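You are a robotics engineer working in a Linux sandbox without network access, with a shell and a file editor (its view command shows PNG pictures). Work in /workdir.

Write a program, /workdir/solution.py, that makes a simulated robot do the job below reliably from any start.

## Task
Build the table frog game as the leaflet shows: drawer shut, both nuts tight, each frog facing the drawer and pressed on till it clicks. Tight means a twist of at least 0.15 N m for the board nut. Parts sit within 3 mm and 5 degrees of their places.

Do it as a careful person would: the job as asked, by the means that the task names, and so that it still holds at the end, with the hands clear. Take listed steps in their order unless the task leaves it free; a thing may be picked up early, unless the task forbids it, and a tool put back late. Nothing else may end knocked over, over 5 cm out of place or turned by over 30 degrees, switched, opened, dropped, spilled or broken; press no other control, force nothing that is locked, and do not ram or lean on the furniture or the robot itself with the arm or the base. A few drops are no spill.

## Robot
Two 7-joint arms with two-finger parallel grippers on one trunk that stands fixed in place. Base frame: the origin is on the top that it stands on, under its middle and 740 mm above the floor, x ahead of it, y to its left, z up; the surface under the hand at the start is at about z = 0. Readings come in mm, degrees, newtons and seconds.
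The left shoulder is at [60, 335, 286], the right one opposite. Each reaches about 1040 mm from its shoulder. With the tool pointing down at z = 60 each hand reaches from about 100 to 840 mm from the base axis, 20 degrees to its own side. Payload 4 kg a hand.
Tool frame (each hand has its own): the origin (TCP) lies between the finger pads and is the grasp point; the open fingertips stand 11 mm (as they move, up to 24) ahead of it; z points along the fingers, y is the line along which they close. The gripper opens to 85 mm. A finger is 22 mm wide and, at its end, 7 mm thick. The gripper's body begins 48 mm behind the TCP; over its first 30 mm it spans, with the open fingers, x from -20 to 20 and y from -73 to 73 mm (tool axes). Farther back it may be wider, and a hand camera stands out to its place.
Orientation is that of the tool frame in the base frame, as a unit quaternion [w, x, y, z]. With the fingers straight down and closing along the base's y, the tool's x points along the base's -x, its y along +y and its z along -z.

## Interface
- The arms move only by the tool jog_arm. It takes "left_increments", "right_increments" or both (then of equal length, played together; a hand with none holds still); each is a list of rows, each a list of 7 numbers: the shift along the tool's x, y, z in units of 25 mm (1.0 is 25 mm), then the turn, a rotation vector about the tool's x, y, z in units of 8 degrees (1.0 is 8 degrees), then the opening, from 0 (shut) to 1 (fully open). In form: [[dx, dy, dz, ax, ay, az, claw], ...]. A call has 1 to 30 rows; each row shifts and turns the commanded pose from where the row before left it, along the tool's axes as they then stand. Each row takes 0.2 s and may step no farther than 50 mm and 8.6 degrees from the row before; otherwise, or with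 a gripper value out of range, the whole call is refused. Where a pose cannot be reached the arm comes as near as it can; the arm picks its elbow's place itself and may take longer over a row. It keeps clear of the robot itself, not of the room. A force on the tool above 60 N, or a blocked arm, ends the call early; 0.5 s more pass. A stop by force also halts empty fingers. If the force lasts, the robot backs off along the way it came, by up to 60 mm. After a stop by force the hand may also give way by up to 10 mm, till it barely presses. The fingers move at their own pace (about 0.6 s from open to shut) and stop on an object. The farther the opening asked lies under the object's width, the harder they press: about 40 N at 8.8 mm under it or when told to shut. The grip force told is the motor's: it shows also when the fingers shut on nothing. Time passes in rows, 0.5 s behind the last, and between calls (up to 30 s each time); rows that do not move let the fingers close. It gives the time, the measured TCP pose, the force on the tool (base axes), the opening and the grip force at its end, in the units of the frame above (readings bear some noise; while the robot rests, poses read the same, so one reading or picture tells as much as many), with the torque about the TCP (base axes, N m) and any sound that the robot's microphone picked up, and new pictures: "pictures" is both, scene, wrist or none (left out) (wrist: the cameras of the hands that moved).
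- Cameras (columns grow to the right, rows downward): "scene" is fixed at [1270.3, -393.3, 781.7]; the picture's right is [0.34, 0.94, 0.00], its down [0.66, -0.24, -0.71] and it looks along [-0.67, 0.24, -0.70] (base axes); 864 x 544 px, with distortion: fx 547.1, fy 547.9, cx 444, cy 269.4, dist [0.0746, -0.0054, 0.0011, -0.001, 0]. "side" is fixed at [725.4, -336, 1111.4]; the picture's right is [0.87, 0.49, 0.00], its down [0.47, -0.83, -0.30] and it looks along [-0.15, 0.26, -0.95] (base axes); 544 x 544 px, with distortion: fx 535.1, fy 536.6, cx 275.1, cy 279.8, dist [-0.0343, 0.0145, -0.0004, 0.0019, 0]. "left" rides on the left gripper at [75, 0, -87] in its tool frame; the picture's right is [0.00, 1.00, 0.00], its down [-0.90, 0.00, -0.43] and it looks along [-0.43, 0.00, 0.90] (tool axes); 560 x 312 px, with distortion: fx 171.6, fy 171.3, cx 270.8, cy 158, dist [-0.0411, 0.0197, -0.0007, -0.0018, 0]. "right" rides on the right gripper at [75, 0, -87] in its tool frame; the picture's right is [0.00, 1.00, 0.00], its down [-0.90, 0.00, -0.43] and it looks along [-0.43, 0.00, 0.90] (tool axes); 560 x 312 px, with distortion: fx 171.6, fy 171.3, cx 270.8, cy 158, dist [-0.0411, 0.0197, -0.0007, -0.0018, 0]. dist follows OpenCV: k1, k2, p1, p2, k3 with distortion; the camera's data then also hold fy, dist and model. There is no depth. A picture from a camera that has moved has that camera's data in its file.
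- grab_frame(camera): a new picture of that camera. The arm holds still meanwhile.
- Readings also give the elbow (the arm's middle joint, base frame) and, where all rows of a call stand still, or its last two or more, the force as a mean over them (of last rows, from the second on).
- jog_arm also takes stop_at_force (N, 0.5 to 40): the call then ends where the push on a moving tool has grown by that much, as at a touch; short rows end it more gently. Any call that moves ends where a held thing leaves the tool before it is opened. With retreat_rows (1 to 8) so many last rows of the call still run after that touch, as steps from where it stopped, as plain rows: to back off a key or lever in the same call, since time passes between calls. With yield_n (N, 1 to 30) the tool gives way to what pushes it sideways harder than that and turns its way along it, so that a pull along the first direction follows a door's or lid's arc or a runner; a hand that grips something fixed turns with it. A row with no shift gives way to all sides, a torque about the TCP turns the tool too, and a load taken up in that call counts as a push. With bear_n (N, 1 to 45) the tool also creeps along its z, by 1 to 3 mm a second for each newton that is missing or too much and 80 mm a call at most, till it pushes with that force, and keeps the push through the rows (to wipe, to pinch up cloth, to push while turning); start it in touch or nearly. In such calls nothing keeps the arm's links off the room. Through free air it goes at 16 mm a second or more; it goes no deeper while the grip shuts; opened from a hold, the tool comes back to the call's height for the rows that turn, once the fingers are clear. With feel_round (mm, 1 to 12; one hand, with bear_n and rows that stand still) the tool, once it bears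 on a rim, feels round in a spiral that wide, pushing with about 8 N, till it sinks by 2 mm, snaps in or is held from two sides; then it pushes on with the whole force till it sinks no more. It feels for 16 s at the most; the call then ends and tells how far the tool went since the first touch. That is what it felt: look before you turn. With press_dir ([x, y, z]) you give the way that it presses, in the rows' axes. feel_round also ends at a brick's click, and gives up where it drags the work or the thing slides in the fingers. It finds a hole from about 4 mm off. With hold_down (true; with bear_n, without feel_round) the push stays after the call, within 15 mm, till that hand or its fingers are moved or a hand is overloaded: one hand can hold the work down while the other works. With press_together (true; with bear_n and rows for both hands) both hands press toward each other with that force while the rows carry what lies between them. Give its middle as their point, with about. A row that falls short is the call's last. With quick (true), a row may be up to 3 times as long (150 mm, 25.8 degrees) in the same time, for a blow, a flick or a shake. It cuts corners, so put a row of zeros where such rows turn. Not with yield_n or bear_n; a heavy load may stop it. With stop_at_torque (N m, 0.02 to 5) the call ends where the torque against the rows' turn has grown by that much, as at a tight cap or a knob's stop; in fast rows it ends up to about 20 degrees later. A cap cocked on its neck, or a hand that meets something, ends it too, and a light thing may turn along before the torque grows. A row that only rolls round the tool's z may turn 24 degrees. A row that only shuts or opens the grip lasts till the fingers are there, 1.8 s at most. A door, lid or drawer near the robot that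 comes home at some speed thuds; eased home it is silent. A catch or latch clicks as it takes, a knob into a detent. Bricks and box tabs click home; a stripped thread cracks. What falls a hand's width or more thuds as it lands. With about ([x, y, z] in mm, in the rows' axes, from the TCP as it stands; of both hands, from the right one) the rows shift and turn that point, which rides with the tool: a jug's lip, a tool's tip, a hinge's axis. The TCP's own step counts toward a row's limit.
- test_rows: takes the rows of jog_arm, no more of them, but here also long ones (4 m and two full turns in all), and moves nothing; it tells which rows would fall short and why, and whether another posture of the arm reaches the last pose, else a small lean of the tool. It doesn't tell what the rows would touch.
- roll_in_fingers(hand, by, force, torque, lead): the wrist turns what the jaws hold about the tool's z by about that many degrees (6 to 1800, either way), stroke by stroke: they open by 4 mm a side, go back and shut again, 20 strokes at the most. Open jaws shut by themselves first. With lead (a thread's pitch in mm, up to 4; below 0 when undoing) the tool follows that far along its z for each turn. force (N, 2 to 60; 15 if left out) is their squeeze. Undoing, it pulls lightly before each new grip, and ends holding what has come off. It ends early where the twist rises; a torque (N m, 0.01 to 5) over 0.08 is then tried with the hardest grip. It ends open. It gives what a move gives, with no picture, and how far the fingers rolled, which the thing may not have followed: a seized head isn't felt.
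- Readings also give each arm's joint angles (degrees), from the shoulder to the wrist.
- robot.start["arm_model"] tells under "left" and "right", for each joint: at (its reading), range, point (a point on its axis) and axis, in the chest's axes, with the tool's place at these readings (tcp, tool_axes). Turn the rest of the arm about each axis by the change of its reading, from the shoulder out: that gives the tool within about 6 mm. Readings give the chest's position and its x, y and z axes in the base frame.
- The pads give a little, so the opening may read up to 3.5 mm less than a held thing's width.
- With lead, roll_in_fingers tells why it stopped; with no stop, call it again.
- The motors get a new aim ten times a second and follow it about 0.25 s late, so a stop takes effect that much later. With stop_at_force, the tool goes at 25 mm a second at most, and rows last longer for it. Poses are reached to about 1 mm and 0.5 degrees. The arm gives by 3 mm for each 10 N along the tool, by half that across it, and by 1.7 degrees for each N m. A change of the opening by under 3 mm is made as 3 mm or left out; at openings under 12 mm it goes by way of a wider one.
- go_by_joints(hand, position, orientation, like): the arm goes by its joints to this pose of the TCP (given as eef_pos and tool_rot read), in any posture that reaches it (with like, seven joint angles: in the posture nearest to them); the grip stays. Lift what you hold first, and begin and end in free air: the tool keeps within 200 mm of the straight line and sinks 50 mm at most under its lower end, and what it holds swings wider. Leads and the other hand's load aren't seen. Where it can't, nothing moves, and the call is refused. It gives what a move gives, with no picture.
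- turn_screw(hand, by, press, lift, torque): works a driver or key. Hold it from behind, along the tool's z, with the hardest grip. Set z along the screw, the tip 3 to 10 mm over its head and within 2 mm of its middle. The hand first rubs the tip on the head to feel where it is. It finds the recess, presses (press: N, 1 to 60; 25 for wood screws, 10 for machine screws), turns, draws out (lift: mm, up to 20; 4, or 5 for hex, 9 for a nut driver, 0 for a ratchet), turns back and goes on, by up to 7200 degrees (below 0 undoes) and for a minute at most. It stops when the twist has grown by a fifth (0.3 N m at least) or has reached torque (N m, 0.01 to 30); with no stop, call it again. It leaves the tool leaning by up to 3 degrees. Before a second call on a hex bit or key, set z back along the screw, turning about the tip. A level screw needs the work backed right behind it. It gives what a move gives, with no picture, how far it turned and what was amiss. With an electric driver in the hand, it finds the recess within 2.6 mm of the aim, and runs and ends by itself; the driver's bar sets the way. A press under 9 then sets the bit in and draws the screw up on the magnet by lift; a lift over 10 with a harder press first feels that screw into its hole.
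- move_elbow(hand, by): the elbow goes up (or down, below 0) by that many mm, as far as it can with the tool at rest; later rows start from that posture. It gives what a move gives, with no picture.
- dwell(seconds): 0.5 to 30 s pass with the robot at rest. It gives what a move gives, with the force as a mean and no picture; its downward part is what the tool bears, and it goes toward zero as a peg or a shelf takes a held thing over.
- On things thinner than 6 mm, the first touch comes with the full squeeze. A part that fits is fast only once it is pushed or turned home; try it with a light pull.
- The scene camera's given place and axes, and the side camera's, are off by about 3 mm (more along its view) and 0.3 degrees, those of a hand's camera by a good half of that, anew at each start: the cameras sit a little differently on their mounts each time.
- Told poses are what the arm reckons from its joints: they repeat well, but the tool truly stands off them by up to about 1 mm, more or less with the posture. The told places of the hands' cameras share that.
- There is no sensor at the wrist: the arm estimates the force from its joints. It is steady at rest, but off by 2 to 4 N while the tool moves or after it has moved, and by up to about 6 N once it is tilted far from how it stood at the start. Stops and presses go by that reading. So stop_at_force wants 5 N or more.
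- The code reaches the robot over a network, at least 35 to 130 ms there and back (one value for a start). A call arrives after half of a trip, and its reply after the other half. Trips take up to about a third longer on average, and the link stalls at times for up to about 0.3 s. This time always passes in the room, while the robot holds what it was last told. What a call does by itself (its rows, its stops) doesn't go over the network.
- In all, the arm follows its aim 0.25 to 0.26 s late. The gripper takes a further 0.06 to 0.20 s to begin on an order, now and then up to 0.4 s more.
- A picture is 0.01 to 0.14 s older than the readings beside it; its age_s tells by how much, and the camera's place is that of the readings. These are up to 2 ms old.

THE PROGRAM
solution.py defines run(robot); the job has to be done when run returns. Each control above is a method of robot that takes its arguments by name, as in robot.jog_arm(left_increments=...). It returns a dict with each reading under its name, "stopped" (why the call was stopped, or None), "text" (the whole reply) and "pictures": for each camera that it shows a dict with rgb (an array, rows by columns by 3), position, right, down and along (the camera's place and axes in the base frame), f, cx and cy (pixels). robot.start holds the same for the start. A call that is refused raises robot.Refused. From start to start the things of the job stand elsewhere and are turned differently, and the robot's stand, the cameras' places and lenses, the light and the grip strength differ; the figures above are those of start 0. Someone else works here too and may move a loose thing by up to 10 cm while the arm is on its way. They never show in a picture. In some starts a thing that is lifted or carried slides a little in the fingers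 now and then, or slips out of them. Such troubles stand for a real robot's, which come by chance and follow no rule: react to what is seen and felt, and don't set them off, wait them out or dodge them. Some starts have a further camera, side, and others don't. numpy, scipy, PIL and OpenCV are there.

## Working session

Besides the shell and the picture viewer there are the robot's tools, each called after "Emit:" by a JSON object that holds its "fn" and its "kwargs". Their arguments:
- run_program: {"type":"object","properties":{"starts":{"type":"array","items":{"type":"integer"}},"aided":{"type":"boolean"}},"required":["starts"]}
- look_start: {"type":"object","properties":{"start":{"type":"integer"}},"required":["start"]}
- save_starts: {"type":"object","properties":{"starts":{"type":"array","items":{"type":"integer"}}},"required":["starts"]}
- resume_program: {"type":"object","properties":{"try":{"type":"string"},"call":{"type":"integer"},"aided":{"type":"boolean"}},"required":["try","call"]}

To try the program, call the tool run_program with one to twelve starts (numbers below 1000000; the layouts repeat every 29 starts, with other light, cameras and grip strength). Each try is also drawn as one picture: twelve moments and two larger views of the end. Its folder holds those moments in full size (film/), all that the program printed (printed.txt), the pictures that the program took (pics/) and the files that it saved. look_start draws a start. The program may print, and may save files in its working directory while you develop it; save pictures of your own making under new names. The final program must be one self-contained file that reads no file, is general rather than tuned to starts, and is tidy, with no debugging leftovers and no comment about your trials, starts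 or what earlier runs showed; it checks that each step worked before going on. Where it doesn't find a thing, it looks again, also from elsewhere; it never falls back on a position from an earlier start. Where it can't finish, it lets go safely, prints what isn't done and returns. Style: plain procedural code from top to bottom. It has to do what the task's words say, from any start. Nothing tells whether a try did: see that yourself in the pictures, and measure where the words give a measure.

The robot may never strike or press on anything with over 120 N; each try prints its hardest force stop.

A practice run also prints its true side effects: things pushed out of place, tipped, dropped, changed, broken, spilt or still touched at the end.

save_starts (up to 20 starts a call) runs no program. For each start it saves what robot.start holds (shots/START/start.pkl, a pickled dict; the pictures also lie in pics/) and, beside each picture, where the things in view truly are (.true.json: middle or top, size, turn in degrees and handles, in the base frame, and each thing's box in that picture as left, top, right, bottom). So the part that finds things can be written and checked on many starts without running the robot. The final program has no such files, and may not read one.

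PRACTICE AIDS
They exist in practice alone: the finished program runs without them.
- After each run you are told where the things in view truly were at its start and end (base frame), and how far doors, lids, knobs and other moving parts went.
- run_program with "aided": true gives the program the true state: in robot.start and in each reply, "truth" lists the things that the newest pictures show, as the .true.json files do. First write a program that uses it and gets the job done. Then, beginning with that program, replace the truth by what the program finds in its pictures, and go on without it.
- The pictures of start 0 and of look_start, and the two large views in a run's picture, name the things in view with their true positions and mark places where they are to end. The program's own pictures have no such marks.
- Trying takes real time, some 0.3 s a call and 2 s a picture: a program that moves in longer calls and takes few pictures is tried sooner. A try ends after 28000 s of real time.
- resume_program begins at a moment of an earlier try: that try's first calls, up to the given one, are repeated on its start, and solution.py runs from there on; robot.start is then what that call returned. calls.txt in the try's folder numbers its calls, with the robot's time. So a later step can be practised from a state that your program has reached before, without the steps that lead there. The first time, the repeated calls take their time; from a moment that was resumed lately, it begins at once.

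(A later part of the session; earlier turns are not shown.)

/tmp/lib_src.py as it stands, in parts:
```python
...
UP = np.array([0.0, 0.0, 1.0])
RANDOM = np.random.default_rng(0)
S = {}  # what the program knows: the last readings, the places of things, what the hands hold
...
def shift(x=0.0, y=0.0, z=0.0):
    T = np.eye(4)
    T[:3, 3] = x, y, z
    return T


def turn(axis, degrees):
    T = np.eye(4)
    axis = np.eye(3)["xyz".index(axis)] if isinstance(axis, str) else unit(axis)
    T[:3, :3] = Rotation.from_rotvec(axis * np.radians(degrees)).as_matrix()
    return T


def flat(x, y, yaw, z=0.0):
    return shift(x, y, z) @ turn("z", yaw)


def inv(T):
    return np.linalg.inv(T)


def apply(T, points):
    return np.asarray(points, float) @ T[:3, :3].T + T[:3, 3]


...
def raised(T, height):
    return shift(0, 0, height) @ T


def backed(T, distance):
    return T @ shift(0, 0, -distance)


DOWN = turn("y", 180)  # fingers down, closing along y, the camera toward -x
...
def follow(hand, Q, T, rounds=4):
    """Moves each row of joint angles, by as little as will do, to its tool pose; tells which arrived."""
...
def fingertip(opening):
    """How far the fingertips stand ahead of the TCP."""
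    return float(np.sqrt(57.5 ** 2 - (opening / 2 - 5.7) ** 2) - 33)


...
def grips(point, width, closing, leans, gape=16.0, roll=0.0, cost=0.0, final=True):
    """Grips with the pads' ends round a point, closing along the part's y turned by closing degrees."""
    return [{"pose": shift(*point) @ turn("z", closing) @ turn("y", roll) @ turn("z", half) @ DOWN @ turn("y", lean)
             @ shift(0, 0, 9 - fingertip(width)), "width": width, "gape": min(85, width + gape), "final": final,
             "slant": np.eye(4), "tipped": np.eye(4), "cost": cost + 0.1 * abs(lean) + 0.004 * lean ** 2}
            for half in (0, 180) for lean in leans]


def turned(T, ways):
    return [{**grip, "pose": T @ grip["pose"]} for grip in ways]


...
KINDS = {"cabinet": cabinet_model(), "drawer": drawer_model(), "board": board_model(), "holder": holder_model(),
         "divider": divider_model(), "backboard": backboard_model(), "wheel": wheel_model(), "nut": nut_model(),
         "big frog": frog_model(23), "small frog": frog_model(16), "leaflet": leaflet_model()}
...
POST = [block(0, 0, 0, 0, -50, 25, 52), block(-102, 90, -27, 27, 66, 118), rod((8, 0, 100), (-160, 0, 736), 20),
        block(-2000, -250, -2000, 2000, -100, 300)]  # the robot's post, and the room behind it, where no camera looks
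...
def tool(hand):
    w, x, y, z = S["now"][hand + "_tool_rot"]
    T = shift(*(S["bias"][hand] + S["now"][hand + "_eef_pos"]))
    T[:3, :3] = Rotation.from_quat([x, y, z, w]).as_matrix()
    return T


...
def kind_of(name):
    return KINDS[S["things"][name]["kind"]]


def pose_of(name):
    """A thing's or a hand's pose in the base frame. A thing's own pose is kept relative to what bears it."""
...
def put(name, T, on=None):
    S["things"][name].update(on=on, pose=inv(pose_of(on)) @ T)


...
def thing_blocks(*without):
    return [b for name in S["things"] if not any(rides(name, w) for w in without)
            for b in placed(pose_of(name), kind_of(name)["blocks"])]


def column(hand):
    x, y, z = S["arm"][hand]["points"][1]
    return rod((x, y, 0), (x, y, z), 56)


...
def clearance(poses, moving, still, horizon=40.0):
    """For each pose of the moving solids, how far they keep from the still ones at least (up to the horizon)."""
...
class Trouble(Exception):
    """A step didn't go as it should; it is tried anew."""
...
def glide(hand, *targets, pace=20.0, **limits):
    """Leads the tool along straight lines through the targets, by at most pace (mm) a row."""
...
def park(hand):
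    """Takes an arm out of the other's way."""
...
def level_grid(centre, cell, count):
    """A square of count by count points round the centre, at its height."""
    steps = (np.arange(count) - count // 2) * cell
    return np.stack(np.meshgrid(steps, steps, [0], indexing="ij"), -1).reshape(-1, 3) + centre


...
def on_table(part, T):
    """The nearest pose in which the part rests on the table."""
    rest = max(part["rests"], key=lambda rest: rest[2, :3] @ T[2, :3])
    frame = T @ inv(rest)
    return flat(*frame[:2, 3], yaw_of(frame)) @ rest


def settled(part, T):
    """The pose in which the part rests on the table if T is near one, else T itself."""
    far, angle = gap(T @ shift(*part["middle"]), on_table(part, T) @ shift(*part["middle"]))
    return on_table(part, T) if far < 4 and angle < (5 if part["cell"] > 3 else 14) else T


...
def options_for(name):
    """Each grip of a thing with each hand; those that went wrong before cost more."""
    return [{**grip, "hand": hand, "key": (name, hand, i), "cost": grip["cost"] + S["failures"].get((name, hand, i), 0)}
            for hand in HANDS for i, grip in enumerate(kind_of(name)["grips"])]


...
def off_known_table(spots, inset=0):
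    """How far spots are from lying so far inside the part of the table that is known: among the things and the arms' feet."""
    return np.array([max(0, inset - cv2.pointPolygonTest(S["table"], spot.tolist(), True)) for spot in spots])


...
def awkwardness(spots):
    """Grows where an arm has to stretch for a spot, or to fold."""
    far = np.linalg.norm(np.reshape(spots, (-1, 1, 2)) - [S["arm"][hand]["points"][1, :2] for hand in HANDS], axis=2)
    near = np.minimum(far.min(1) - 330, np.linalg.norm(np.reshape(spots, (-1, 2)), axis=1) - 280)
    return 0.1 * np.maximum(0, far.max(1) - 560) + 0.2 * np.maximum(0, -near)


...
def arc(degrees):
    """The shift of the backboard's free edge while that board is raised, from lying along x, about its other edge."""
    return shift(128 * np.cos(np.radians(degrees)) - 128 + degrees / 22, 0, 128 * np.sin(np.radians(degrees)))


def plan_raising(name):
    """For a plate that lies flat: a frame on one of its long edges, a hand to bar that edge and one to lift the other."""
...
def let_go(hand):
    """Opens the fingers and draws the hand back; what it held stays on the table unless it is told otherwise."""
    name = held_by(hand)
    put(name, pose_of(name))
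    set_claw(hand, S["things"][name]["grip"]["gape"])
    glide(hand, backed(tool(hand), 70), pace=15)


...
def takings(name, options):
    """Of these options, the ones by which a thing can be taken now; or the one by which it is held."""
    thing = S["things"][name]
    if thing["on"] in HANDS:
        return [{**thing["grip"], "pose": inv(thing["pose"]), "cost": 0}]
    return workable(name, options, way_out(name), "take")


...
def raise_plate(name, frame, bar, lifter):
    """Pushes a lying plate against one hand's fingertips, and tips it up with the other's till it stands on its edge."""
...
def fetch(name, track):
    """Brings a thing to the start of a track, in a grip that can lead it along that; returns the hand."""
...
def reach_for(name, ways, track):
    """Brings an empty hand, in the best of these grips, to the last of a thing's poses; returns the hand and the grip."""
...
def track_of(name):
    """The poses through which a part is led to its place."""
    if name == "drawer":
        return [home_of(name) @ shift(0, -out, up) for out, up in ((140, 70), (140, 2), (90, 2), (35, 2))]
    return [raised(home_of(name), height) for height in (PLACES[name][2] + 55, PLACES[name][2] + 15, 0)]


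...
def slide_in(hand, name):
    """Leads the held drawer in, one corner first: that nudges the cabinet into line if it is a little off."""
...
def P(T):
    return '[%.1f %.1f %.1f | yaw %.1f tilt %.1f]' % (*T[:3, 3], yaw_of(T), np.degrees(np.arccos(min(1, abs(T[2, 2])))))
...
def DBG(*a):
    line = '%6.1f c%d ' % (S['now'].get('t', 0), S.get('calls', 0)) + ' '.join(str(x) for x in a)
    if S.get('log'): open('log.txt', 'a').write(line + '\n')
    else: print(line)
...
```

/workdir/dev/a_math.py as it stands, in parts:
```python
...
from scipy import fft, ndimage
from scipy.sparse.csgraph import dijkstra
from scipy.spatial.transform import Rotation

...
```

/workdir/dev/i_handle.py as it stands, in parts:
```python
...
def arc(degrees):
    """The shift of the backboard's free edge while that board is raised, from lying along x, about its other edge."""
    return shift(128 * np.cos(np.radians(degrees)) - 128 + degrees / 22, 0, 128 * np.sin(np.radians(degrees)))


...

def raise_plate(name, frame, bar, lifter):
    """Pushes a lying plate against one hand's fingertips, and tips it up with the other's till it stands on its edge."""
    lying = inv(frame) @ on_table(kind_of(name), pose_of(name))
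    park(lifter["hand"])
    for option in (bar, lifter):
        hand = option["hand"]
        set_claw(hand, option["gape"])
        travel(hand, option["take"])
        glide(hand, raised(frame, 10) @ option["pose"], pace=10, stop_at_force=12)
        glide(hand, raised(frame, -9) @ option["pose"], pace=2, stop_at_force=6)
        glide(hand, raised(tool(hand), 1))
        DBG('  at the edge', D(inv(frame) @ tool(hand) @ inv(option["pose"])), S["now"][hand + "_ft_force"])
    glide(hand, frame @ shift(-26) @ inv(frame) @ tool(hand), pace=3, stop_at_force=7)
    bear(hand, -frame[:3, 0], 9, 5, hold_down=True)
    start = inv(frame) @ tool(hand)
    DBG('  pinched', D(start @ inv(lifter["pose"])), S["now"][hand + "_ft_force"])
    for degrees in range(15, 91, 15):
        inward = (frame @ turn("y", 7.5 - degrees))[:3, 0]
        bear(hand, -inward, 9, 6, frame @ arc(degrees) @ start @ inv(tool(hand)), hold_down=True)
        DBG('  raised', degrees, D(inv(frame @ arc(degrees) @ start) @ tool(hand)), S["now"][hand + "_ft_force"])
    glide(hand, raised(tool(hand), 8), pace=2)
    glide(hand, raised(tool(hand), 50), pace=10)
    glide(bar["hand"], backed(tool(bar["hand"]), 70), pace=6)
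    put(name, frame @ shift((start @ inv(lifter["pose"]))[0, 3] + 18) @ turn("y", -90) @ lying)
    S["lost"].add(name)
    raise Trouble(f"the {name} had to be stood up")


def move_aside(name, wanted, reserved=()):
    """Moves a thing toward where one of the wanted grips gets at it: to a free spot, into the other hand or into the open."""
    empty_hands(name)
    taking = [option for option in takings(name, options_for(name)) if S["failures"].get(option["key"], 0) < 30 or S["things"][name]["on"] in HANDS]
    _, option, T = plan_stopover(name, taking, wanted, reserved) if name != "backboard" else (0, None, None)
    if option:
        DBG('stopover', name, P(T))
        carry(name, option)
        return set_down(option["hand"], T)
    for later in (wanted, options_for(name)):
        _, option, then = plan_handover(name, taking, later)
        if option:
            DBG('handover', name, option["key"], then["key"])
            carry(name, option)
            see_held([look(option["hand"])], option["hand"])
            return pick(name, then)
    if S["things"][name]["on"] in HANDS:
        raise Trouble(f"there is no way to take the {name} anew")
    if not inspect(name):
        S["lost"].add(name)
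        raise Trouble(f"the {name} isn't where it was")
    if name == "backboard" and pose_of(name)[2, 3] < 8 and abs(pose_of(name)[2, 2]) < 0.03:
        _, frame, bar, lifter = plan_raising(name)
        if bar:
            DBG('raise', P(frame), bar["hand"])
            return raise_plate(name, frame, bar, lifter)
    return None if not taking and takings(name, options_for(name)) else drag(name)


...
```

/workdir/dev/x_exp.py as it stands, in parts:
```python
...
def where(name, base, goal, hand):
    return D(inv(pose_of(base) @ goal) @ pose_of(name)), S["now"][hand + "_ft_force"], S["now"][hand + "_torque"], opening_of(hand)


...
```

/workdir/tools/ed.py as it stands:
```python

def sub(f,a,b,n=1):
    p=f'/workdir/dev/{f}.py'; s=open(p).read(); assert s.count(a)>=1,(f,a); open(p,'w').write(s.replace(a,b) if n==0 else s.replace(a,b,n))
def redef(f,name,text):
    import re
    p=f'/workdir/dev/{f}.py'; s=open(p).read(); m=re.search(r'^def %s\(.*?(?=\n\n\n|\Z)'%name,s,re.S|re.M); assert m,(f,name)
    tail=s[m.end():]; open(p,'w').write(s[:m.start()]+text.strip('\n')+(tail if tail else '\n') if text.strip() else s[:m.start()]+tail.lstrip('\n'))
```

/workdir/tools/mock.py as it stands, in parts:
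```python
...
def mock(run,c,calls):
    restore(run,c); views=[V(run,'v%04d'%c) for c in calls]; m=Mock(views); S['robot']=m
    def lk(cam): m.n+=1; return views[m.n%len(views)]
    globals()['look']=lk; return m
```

```bash
cd /workdir && cat > /tmp/b6.py <<'E'
exec(open('/workdir/tools/mock.py').read())
m=mock('25_12',916,[916]); name='backboard'
part=KINDS[name]; print(P(pose_of('cabinet')),P(pose_of('holder')),P(pose_of('leaflet')))
_w=workable; _a=arms_apart; log=[]
def workable(n,o,t,s):
    r=_w(n,o,t,s); log.append(('L' if len(t)>1 else 'B')+''.join(x['hand'][0] for x in r)); return r
def arms_apart(p):
    r=_a(p); log.append('%d'%r); return r
for x,y in ((752,248),(283,-276),(200,0),(700,130)):
  for yaw in (0,45,90,135):
    T=flat(x,y,yaw)@part['rests'][1]; log.clear()
    put(name,T); c,frame,bar,lifter=plan_raising(name); print(x,y,yaw,'%.0f'%c,' '.join(log)[:100])
E
python3 /tmp/b6.py
```

```text
[475.1 -48.5 0.7 | yaw -29.4 tilt 0.2] [743.6 -84.9 0.1 | yaw -20.8 tilt 0.0] [352.1 287.7 0.8 | yaw 1.8 tilt 0.1]
752 248 0 inf B B
752 248 45 inf B Bll L L
752 248 90 inf B B
752 248 135 inf B Bllrr L L L L
283 -276 0 49 Brr Llr 90 87 Llr 90 80 Brrll L L L L
283 -276 45 232 Brr Ll 78 27 Ll 82 25 Bll Lr 90 90 Lr 90 90
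283 -276 90 inf Brr L L B
283 -276 135 inf Brlrl Ll -85 Ll Ll -98 Ll B
200 0 0 inf Bll Lr -92 Lr -89 Brr Ll -92 Ll -90
200 0 45 inf Brrll L L L L Br Llr 9
200 0 90 inf B B
200 0 135 inf Brrll L L L L Bl Lrl 9
700 130 0 inf Brr L L B
700 130 45 inf B B
700 130 90 inf B Brrll L L L L
700 130 135 inf B B
```

```bash
cd /workdir && cat > /tmp/e3.py <<'E'
exec(open('/workdir/tools/ed.py').read())
redef('i_handle','arc','''def arc(length, degrees):
    """The shift of a plate's free edge while the plate is raised, from lying along x, about its other edge."""
    return shift(length * (np.cos(np.radians(degrees)) - 1) + degrees / 22, 0, length * np.sin(np.radians(degrees)))
''')
redef('i_handle','plan_raising','''def plan_raising(name):
    """For the backboard lying flat: a frame on one edge, the length across, a hand to bar that edge and one to lift."""
    def pushers(x, facing, lean, width, slants):
        poses = [flat(x, 0, facing, 22 * np.sin(np.radians(lean)) + 5) @ DOWN @ turn("y", -lean) @ turn("x", slant)
                 @ shift(11, 0, -fingertip(width) - 0.13 * abs(slant)) for slant in slants]
        return [{"hand": hand, "pose": pose, "width": width, "gape": width, "slant": np.eye(4), "cost": abs(slant)}
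                for hand in HANDS for pose, slant in zip(poses, slants)]

    T, plans = on_table(kind_of(name), pose_of(name)), []
    upward = flat(*apply(T, kind_of(name)["middle"])[:2], np.degrees(np.arctan2(T[1, 2], T[0, 2])))
    for yaw, length, extra in ((0, 128, 0), (90, 180, 100), (270, 180, 100), (180, 128, 150)):
        frame = upward @ turn("z", yaw) @ shift(-length / 2)
        track = [frame @ arc(length, degrees) for degrees in (90, 60, 30, 0)]
        bars = workable(name, pushers(-8, 0, 22, 50, (0,)) + pushers(-8, 0, 22, 0, (-25, 25)), [frame], "take")
        for lifter in bars and workable(name, pushers(length + 10, 180, 9, 50, (0,)) + pushers(length + 10, 180, 9, 0, (-20, 20)), track, "take"):
            hand, q = lifter["hand"], lifter["take"]
            postures = q, follow(hand, q, track[0] @ lifter["pose"], 8)[0][0]
            plans += [(bar["cost"] + lifter["cost"] + extra, frame, length, bar, lifter) for bar in bars if bar["hand"] != hand
                      and all(arms_apart({bar["hand"]: bar["take"], hand: posture}) > 40 for posture in postures)]
    return min(plans, key=lambda plan: plan[0])[1:] if plans else None
''')
E
python3 /tmp/e3.py; cat > /tmp/b6.py <<'E'
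exec(open('/workdir/tools/mock.py').read())
m=mock('25_12',916,[916]); name='backboard'
part=KINDS[name]; import time; t=time.time()
for yaw in (0,45,100):
  for y in (250,150,50,-50,-150,-230,-300):
    row=''
    for x in range(150,900,75):
        T=flat(x,y,yaw)@part['rests'][1]
        if clearance(T,part['blocks'],thing_blocks(name)+POST+[column(h) for h in HANDS])[0]<1: row+=' # '; continue
        put(name,T); p=plan_raising(name)
        row+=' . ' if not p else '%s%d '%('L' if p[1]==128 else 's',p[2]['gape']//50*2+p[3]['gape']//50)
    print(yaw,'%4d'%y,row)
print(time.time()-t)
E
python3 /tmp/b6.py
```

```text
0  250  #  #  #  #  #  #  #  .  .  . 
0  150  #  #  #  #  #  #  # L3 L0  . 
0   50 s0  .  #  #  #  #  #  #  #  # 
0  -50 s0 L1  #  #  #  #  #  #  #  # 
0 -150 s3 L1  #  #  #  #  #  #  #  # 
0 -230  # L1 L3 L3 s1 s1  .  #  #  # 
0 -300  # L0 L3 L3 L2 s1 s1 L1 L1  . 
45  250  #  #  #  #  #  #  #  .  .  . 
45  150  #  #  #  #  #  #  #  .  .  . 
45   50  # L2 s3  #  #  #  #  #  #  # 
45  -50 s1 L3  #  #  #  #  #  #  #  # 
45 -150 s2 L2 L3  #  #  #  #  #  #  # 
45 -230  # L2 L3 L3  #  # s2  #  #  . 
45 -300  # L2 L2 L3 L3 s2 s1 L0 L2  . 
100  250  #  #  #  #  #  #  # s1 s0  . 
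100  150  #  #  #  #  #  #  # s3 s0  . 
100   50  .  .  #  #  #  #  #  #  #  # 
100  -50 s0 s1  #  #  #  #  #  #  #  # 
100 -150 L1 L1 s3  #  #  #  #  #  #  # 
100 -230  # L2 L2 L2  #  #  #  #  #  # 
100 -300  # s2 s3 L0 L0 L0 L1 s3 s0  . 
29.084542989730835
```

```bash
cd /workdir && grep -c dijkstra dev/[a-k]_*.py | grep -v ":0"; cat > /tmp/e4.py <<'E'
exec(open('/workdir/tools/ed.py').read())
sub('a_math','from scipy.sparse.csgraph import dijkstra\n','')
redef('i_handle','drag','''def plan_drag(name):
    """Shifts, from the last one back, that lead a thing past the others to a place where the hands get at it."""
    T, part, size = pose_of(name), kind_of(name), 41
    moves = np.array([shift(*point) for point in level_grid((0, 0, 0), 20, size)])
    still = thing_blocks(name, *HANDS) + POST + [column(hand) for hand in HANDS]
    room = clearance(moves @ raised(T, 2), part["blocks"], still, 60.0)
    spots = (apply(T, part["middle"]) + moves[:, :3, 3])[:, :2]
    toll = (2 * np.maximum(0, 8 - room) + 0.2 * off_known_table(spots, 30)).reshape(size, size)
    far = np.where(np.arange(size ** 2) == size ** 2 // 2, 0, 1e6).reshape(size, size)
    for _ in range(size):
        far = np.minimum(far, ndimage.grey_erosion(far, structure=-np.hypot(*np.mgrid[-1:2, -1:2])) + toll)
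    cost = far.ravel() + 0.3 * (awkwardness(spots) - room) + RANDOM.uniform(0, 5, size ** 2) + 1e3 * (far.ravel() < 1.5)
    thing, ends = dict(S["things"][name]), np.argsort(cost)[:200:3]
    for end in (*ends, ends[0]):
        put(name, on_table(part, moves[end] @ T))
        if plan_raising(name) if name == "backboard" else takings(name, options_for(name)):
            break
    S["things"][name].update(thing)
    path = [end]
    while far.flat[path[-1]]:
        near = np.flatnonzero(np.linalg.norm(spots - spots[path[-1]], axis=1) < 30)
        path.append(near[far.flat[near].argmin()])
    return list(moves[path])


def drag(name):
    """Presses shut fingers on a thing that no grip gets at, and draws it to where there is more room."""
    T, part, moves = pose_of(name), kind_of(name), plan_drag(name)
    skin, middle = apply(T, part["skin"][:, :3]), apply(T, part["middle"])
    top = max(skin, key=lambda point: point[2] - 2 * np.linalg.norm((point - middle)[:2]))
    touches = [grip for closing in range(0, 180, 30) for z, leans in ((10, (0,)), (13, (-15, 15, -30, 30, -50, 50)))
               for grip in turned(inv(T), grips(top + z * UP, 0, closing, leans, 0))]
    S["lost"].add(name)
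    while len(moves) > 1:
        track = [move @ T for move in moves[:-1:3]] + [raised(T, 8)]
        if workable(name, [{**grip, "hand": hand} for hand in HANDS for grip in touches], track, "take"):
            hand, _ = reach_for(name, touches, track)
            glide(hand, raised(tool(hand), -20), pace=3, stop_at_force=6)
            DBG('drag', name, moves[0][:3, 3], len(moves), P(T), P(tool(hand)), S["now"][hand + "_ft_force"])
            glide(hand, *[move @ tool(hand) for move in moves[::-1]], pace=8, bear_n=7, press_dir=(-UP @ tool(hand)[:3, :3]).tolist())
            DBG('  dragged', P(tool(hand)), S["now"][hand + "_ft_force"])
            glide(hand, raised(tool(hand), 10), backed(raised(tool(hand), 10), 60), pace=10)
            put(name, moves[0] @ T)
            S["things"][name]["dropped"] = settled(part, T) is T
            raise Trouble(f"the {name} had to be drawn into the open")
        moves = moves[1 + len(moves) // 4:]
    raise Trouble(f"no hand gets at the {name}")
''')
sub('i_handle','def raise_plate(name, frame, bar, lifter):','def raise_plate(name, frame, length, bar, lifter):')
sub('i_handle','frame @ arc(degrees) @ start','frame @ arc(length, degrees) @ start',0)
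sub('i_handle','''    if name == "backboard" and pose_of(name)[2, 3] < 8 and abs(pose_of(name)[2, 2]) < 0.03:
        _, frame, bar, lifter = plan_raising(name)
        if bar:
            DBG('raise', P(frame), bar["hand"])
            return raise_plate(name, frame, bar, lifter)
''','''    lying = name == "backboard" and apply(pose_of(name), kind_of(name)["skin"][:, :3])[:, 2].max() < 13
    raising = lying and plan_raising(name)
    if raising:
        DBG('raise', P(raising[0]), raising[1], raising[2]["hand"], raising[2]["gape"], raising[3]["gape"])
        return raise_plate(name, *raising)
''')
E
python3 /tmp/e4.py; cat > /tmp/b5.py <<'E'
exec(open('/workdir/tools/mock.py').read())
import time
m=mock('25_12',916,[916]); name='backboard'; part=KINDS[name]
_l=locate; locate=lambda *a,**k:None; see_held=lambda *a:None
_p=pick
def pick(n,o): m.width=o['width']; _p(n,o)
for T in (flat(700,230,45)@part['rests'][1], flat(760,90,100)@part['rests'][2],flat(250,0,10)@part['rests'][2]):
  put(name,T); m.width=None
  for i in range(5):
    t0=time.time()
    try: print(fetch(name,track_of(name))); let_go(S['things'][name]['on']); break
    except Trouble as t: print(t,P(pose_of(name)),'%.0f s'%(time.time()-t0)); S['lost'].clear()
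m=mock('25_14',318,[318]); name='nut 1'; put(name,pose_of(name)@KINDS['nut']['rests'][1])
print(fetch(name,track_of(name)))
m=mock('25_15',97,[97]); 
try: slide_in('right','drawer')
except Trouble as t: print(t)
park('right')
E
python3 /tmp/b5.py 2>&1 | grep -v "  aim\|witness\|grasp\|raised\|at the edge\|pinched\|fetch" | cut -c13-150
```

```text
dev/a_math.py:1
drag backboard [ -20. -100.    0.] 6 [745.3 184.7 4.0 | yaw 45.0 tilt 90.0] [696.1 227.9 23.7 | yaw -0.0 tilt 15.0] [0, 0, 0]
  dragged [676.1 127.9 23.7 | yaw -0.0 tilt 15.0] [0, 0, 0]
d had to be drawn into the open [725.3 84.7 4.0 | yaw 45.0 tilt 90.0] 4 s
raise [725.3 84.7 0.0 | yaw 135.0 tilt 0.0] 128 right 0 0
d had to be stood up [733.7 76.3 0.0 | yaw 45.0 tilt 0.0] 2 s
pick backboard ('backboard', 'right', 2) 53 [733.7 76.3 0.0 | yaw 45.0 tilt 0.0] [707.1 49.6 118.4 | yaw -135.0 tilt 30.0]

drag backboard [-20.  80.   0.] 5 [697.0 78.9 4.0 | yaw 100.0 tilt 90.0] [755.1 85.0 22.2 | yaw 30.0 tilt 30.0] [0, 0, 0]
  dragged [735.1 165.0 22.2 | yaw 30.0 tilt 30.0] [0, 0, 0]
d had to be drawn into the open [677.0 158.9 4.0 | yaw 100.0 tilt 90.0] 2 s
raise [755.6 81.4 0.0 | yaw 100.0 tilt 0.0] 180 right 0 0
d had to be stood up [694.7 58.4 90.0 | yaw 147.3 tilt 90.0] 4 s
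handover backboard ('backboard', 'right', 86) ('backboard', 'left', 3)
pick backboard ('backboard', 'right', 86) 27 [694.7 58.4 90.0 | yaw 147.3 tilt 90.0] [706.8 60.6 179.4 | yaw 10.0 tilt 30.0]
pick backboard ('backboard', 'left', 3) 14 [445.3 -36.6 358.7 | yaw -105.6 tilt 52.5] [416.6 37.1 454.5 | yaw -105.6 tilt 52.5]

raise [238.9 63.0 0.0 | yaw -80.0 tilt 0.0] 128 left 0 50
d had to be stood up [236.8 74.8 0.0 | yaw 10.0 tilt 0.0] 2 s
pick backboard ('backboard', 'right', 3) 20 [236.8 74.8 0.0 | yaw 10.0 tilt 0.0] [266.3 80.1 120.5 | yaw 10.0 tilt 0.0]

ost recent call last):
/b5.py", line 14, in <module>
~~~^^^^^^^^^^^^^^^^^^^^^
de(name, ending)
~~^^^^^^^^^^^^^^
/lib_src.py", line 1865, in move_aside
n, then = plan_handover(name, taking, later)
          ~~~~~~~~~~~~~^^^^^^^^^^^^^^^^^^^^^
/lib_src.py", line 1563, in plan_handover
t[np.all([clearance(fit @ o["pose"], hand_blocks(85), still) > 30 for o in pair], 0)]
          ~~~~~~~~~^^^^^^^^^^^^^^^^^^^^^^^^^^^^^^^^^^^^^^^^^
/lib_src.py", line 742, in clearance
 (frames[:, :, :3, 3] @ still_frames[:, :3, :3].transpose(1, 0, 2).reshape(3, -1)).reshape(len(poses), len(half), -1, 3)
cannot reshape array of size 0 into shape (0,15,newaxis,3)
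```

```bash
cd /workdir && wc -l dev/*.py && cat /tmp/b5.py && cat dev/c1.py dev/x_drop.py
```

```text
    85 dev/a_math.py
    93 dev/b_kin.py
     3 dev/c1.py
   193 dev/c_parts.py
   130 dev/c_shapes.py
   148 dev/d_edges.py
   212 dev/e_space.py
   134 dev/f_move.py
    73 dev/g_see.py
   384 dev/h_find.py
   536 dev/i_handle.py
   238 dev/j_job.py
    75 dev/k_run.py
    26 dev/t0.py
    21 dev/t1.py
    11 dev/t10.py
     6 dev/t2.py
     7 dev/t3.py
     7 dev/t4.py
    22 dev/t5.py
    22 dev/t6.py
     5 dev/t7.py
    18 dev/t8.py
     6 dev/t9.py
    74 dev/x_dbg.py
    33 dev/x_drop.py
    65 dev/x_exp.py
  2627 total
exec(open('/workdir/tools/mock.py').read())
import time
m=mock('25_12',916,[916]); name='backboard'; part=KINDS[name]
_l=locate; locate=lambda *a,**k:None; see_held=lambda *a:None
_p=pick
def pick(n,o): m.width=o['width']; _p(n,o)
for T in (flat(700,230,45)@part['rests'][1], flat(760,90,100)@part['rests'][2],flat(250,0,10)@part['rests'][2]):
  put(name,T); m.width=None
  for i in range(5):
    t0=time.time()
    try: print(fetch(name,track_of(name))); let_go(S['things'][name]['on']); break
    except Trouble as t: print(t,P(pose_of(name)),'%.0f s'%(time.time()-t0)); S['lost'].clear()
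m=mock('25_14',318,[318]); name='nut 1'; put(name,pose_of(name)@KINDS['nut']['rests'][1])
print(fetch(name,track_of(name)))
m=mock('25_15',97,[97]); 
try: slide_in('right','drawer')
except Trouble as t: print(t)
park('right')

SEED = 1
CHANCES = {'cabinet': 0.3, 'drawer': 0.3, 'divider': 0.7, 'board': 0.4, 'nut': 0.3, 'small frog': 0.15, 'big frog': 0.15, 'wheel': 0.3, 'backboard': 0.8}


DROP = {'rng': None, 'at': None}
DROP_CHANCE = CHANCES
_pick, _play, _swing = pick, play, swing
def pick(name, option):
    if DROP['rng'] is None: DROP['rng'] = np.random.default_rng(int(abs(S['robot'].start['left_eef_pos'][2]) * 10) + SEED)
    rng = DROP['rng']; kind = S['things'][name]['kind']
    DROP['at'] = None
    if rng.random() < DROP_CHANCE.get(kind, 0) and DROP.get(name, 0) < 1 and S['things'][name]['on'] not in HANDS:
        DROP['at'] = 0 if rng.random() < 0.35 else int(rng.integers(1, 9)); DROP['name'] = name
    _pick(name, option)
def drop_now(hand):
    name = held_by(hand); DROP['at'] = None; DROP[name] = 1
    DBG('DROPPING', name, P(pose_of(name)))
    w = S['things'][name]['grip']['width']
    S['robot'].jog_arm(**{hand + '_increments': [[0, 0, 0, 0, 0, 0, min(1, (w + (8 if name != "cabinet" and name != "drawer" else 45)) / 85)]] * 4})
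    S['claw'][hand] = min(85, w + (8 if name != "cabinet" and name != "drawer" else 45))
    _play(hand, [tool(hand)])
    put(name, pose_of(name)); S['things'][name]['dropped'] = True; S['lost'] |= {name} | {n for n in ("cabinet", "holder") if gap(pose_of(n), pose_of(name))[0] < 190}
    raise Trouble('dropped')
def due(hand):
    if DROP['at'] is None or held_by(hand) != DROP['name']: return False
    DROP['at'] -= 1
    return DROP['at'] < 0
def play(hand, poses, **limits):
    if len(poses) > 2 and due(hand):
        _play(hand, poses[:int(DROP['rng'].integers(len(poses) // 2, len(poses) + 1))], **limits); drop_now(hand)
    return _play(hand, poses, **limits)
def swing(hand, goal, depth=0):
    r = _swing(hand, goal, depth)
    if depth == 0 and due(hand): drop_now(hand)
    return r
```

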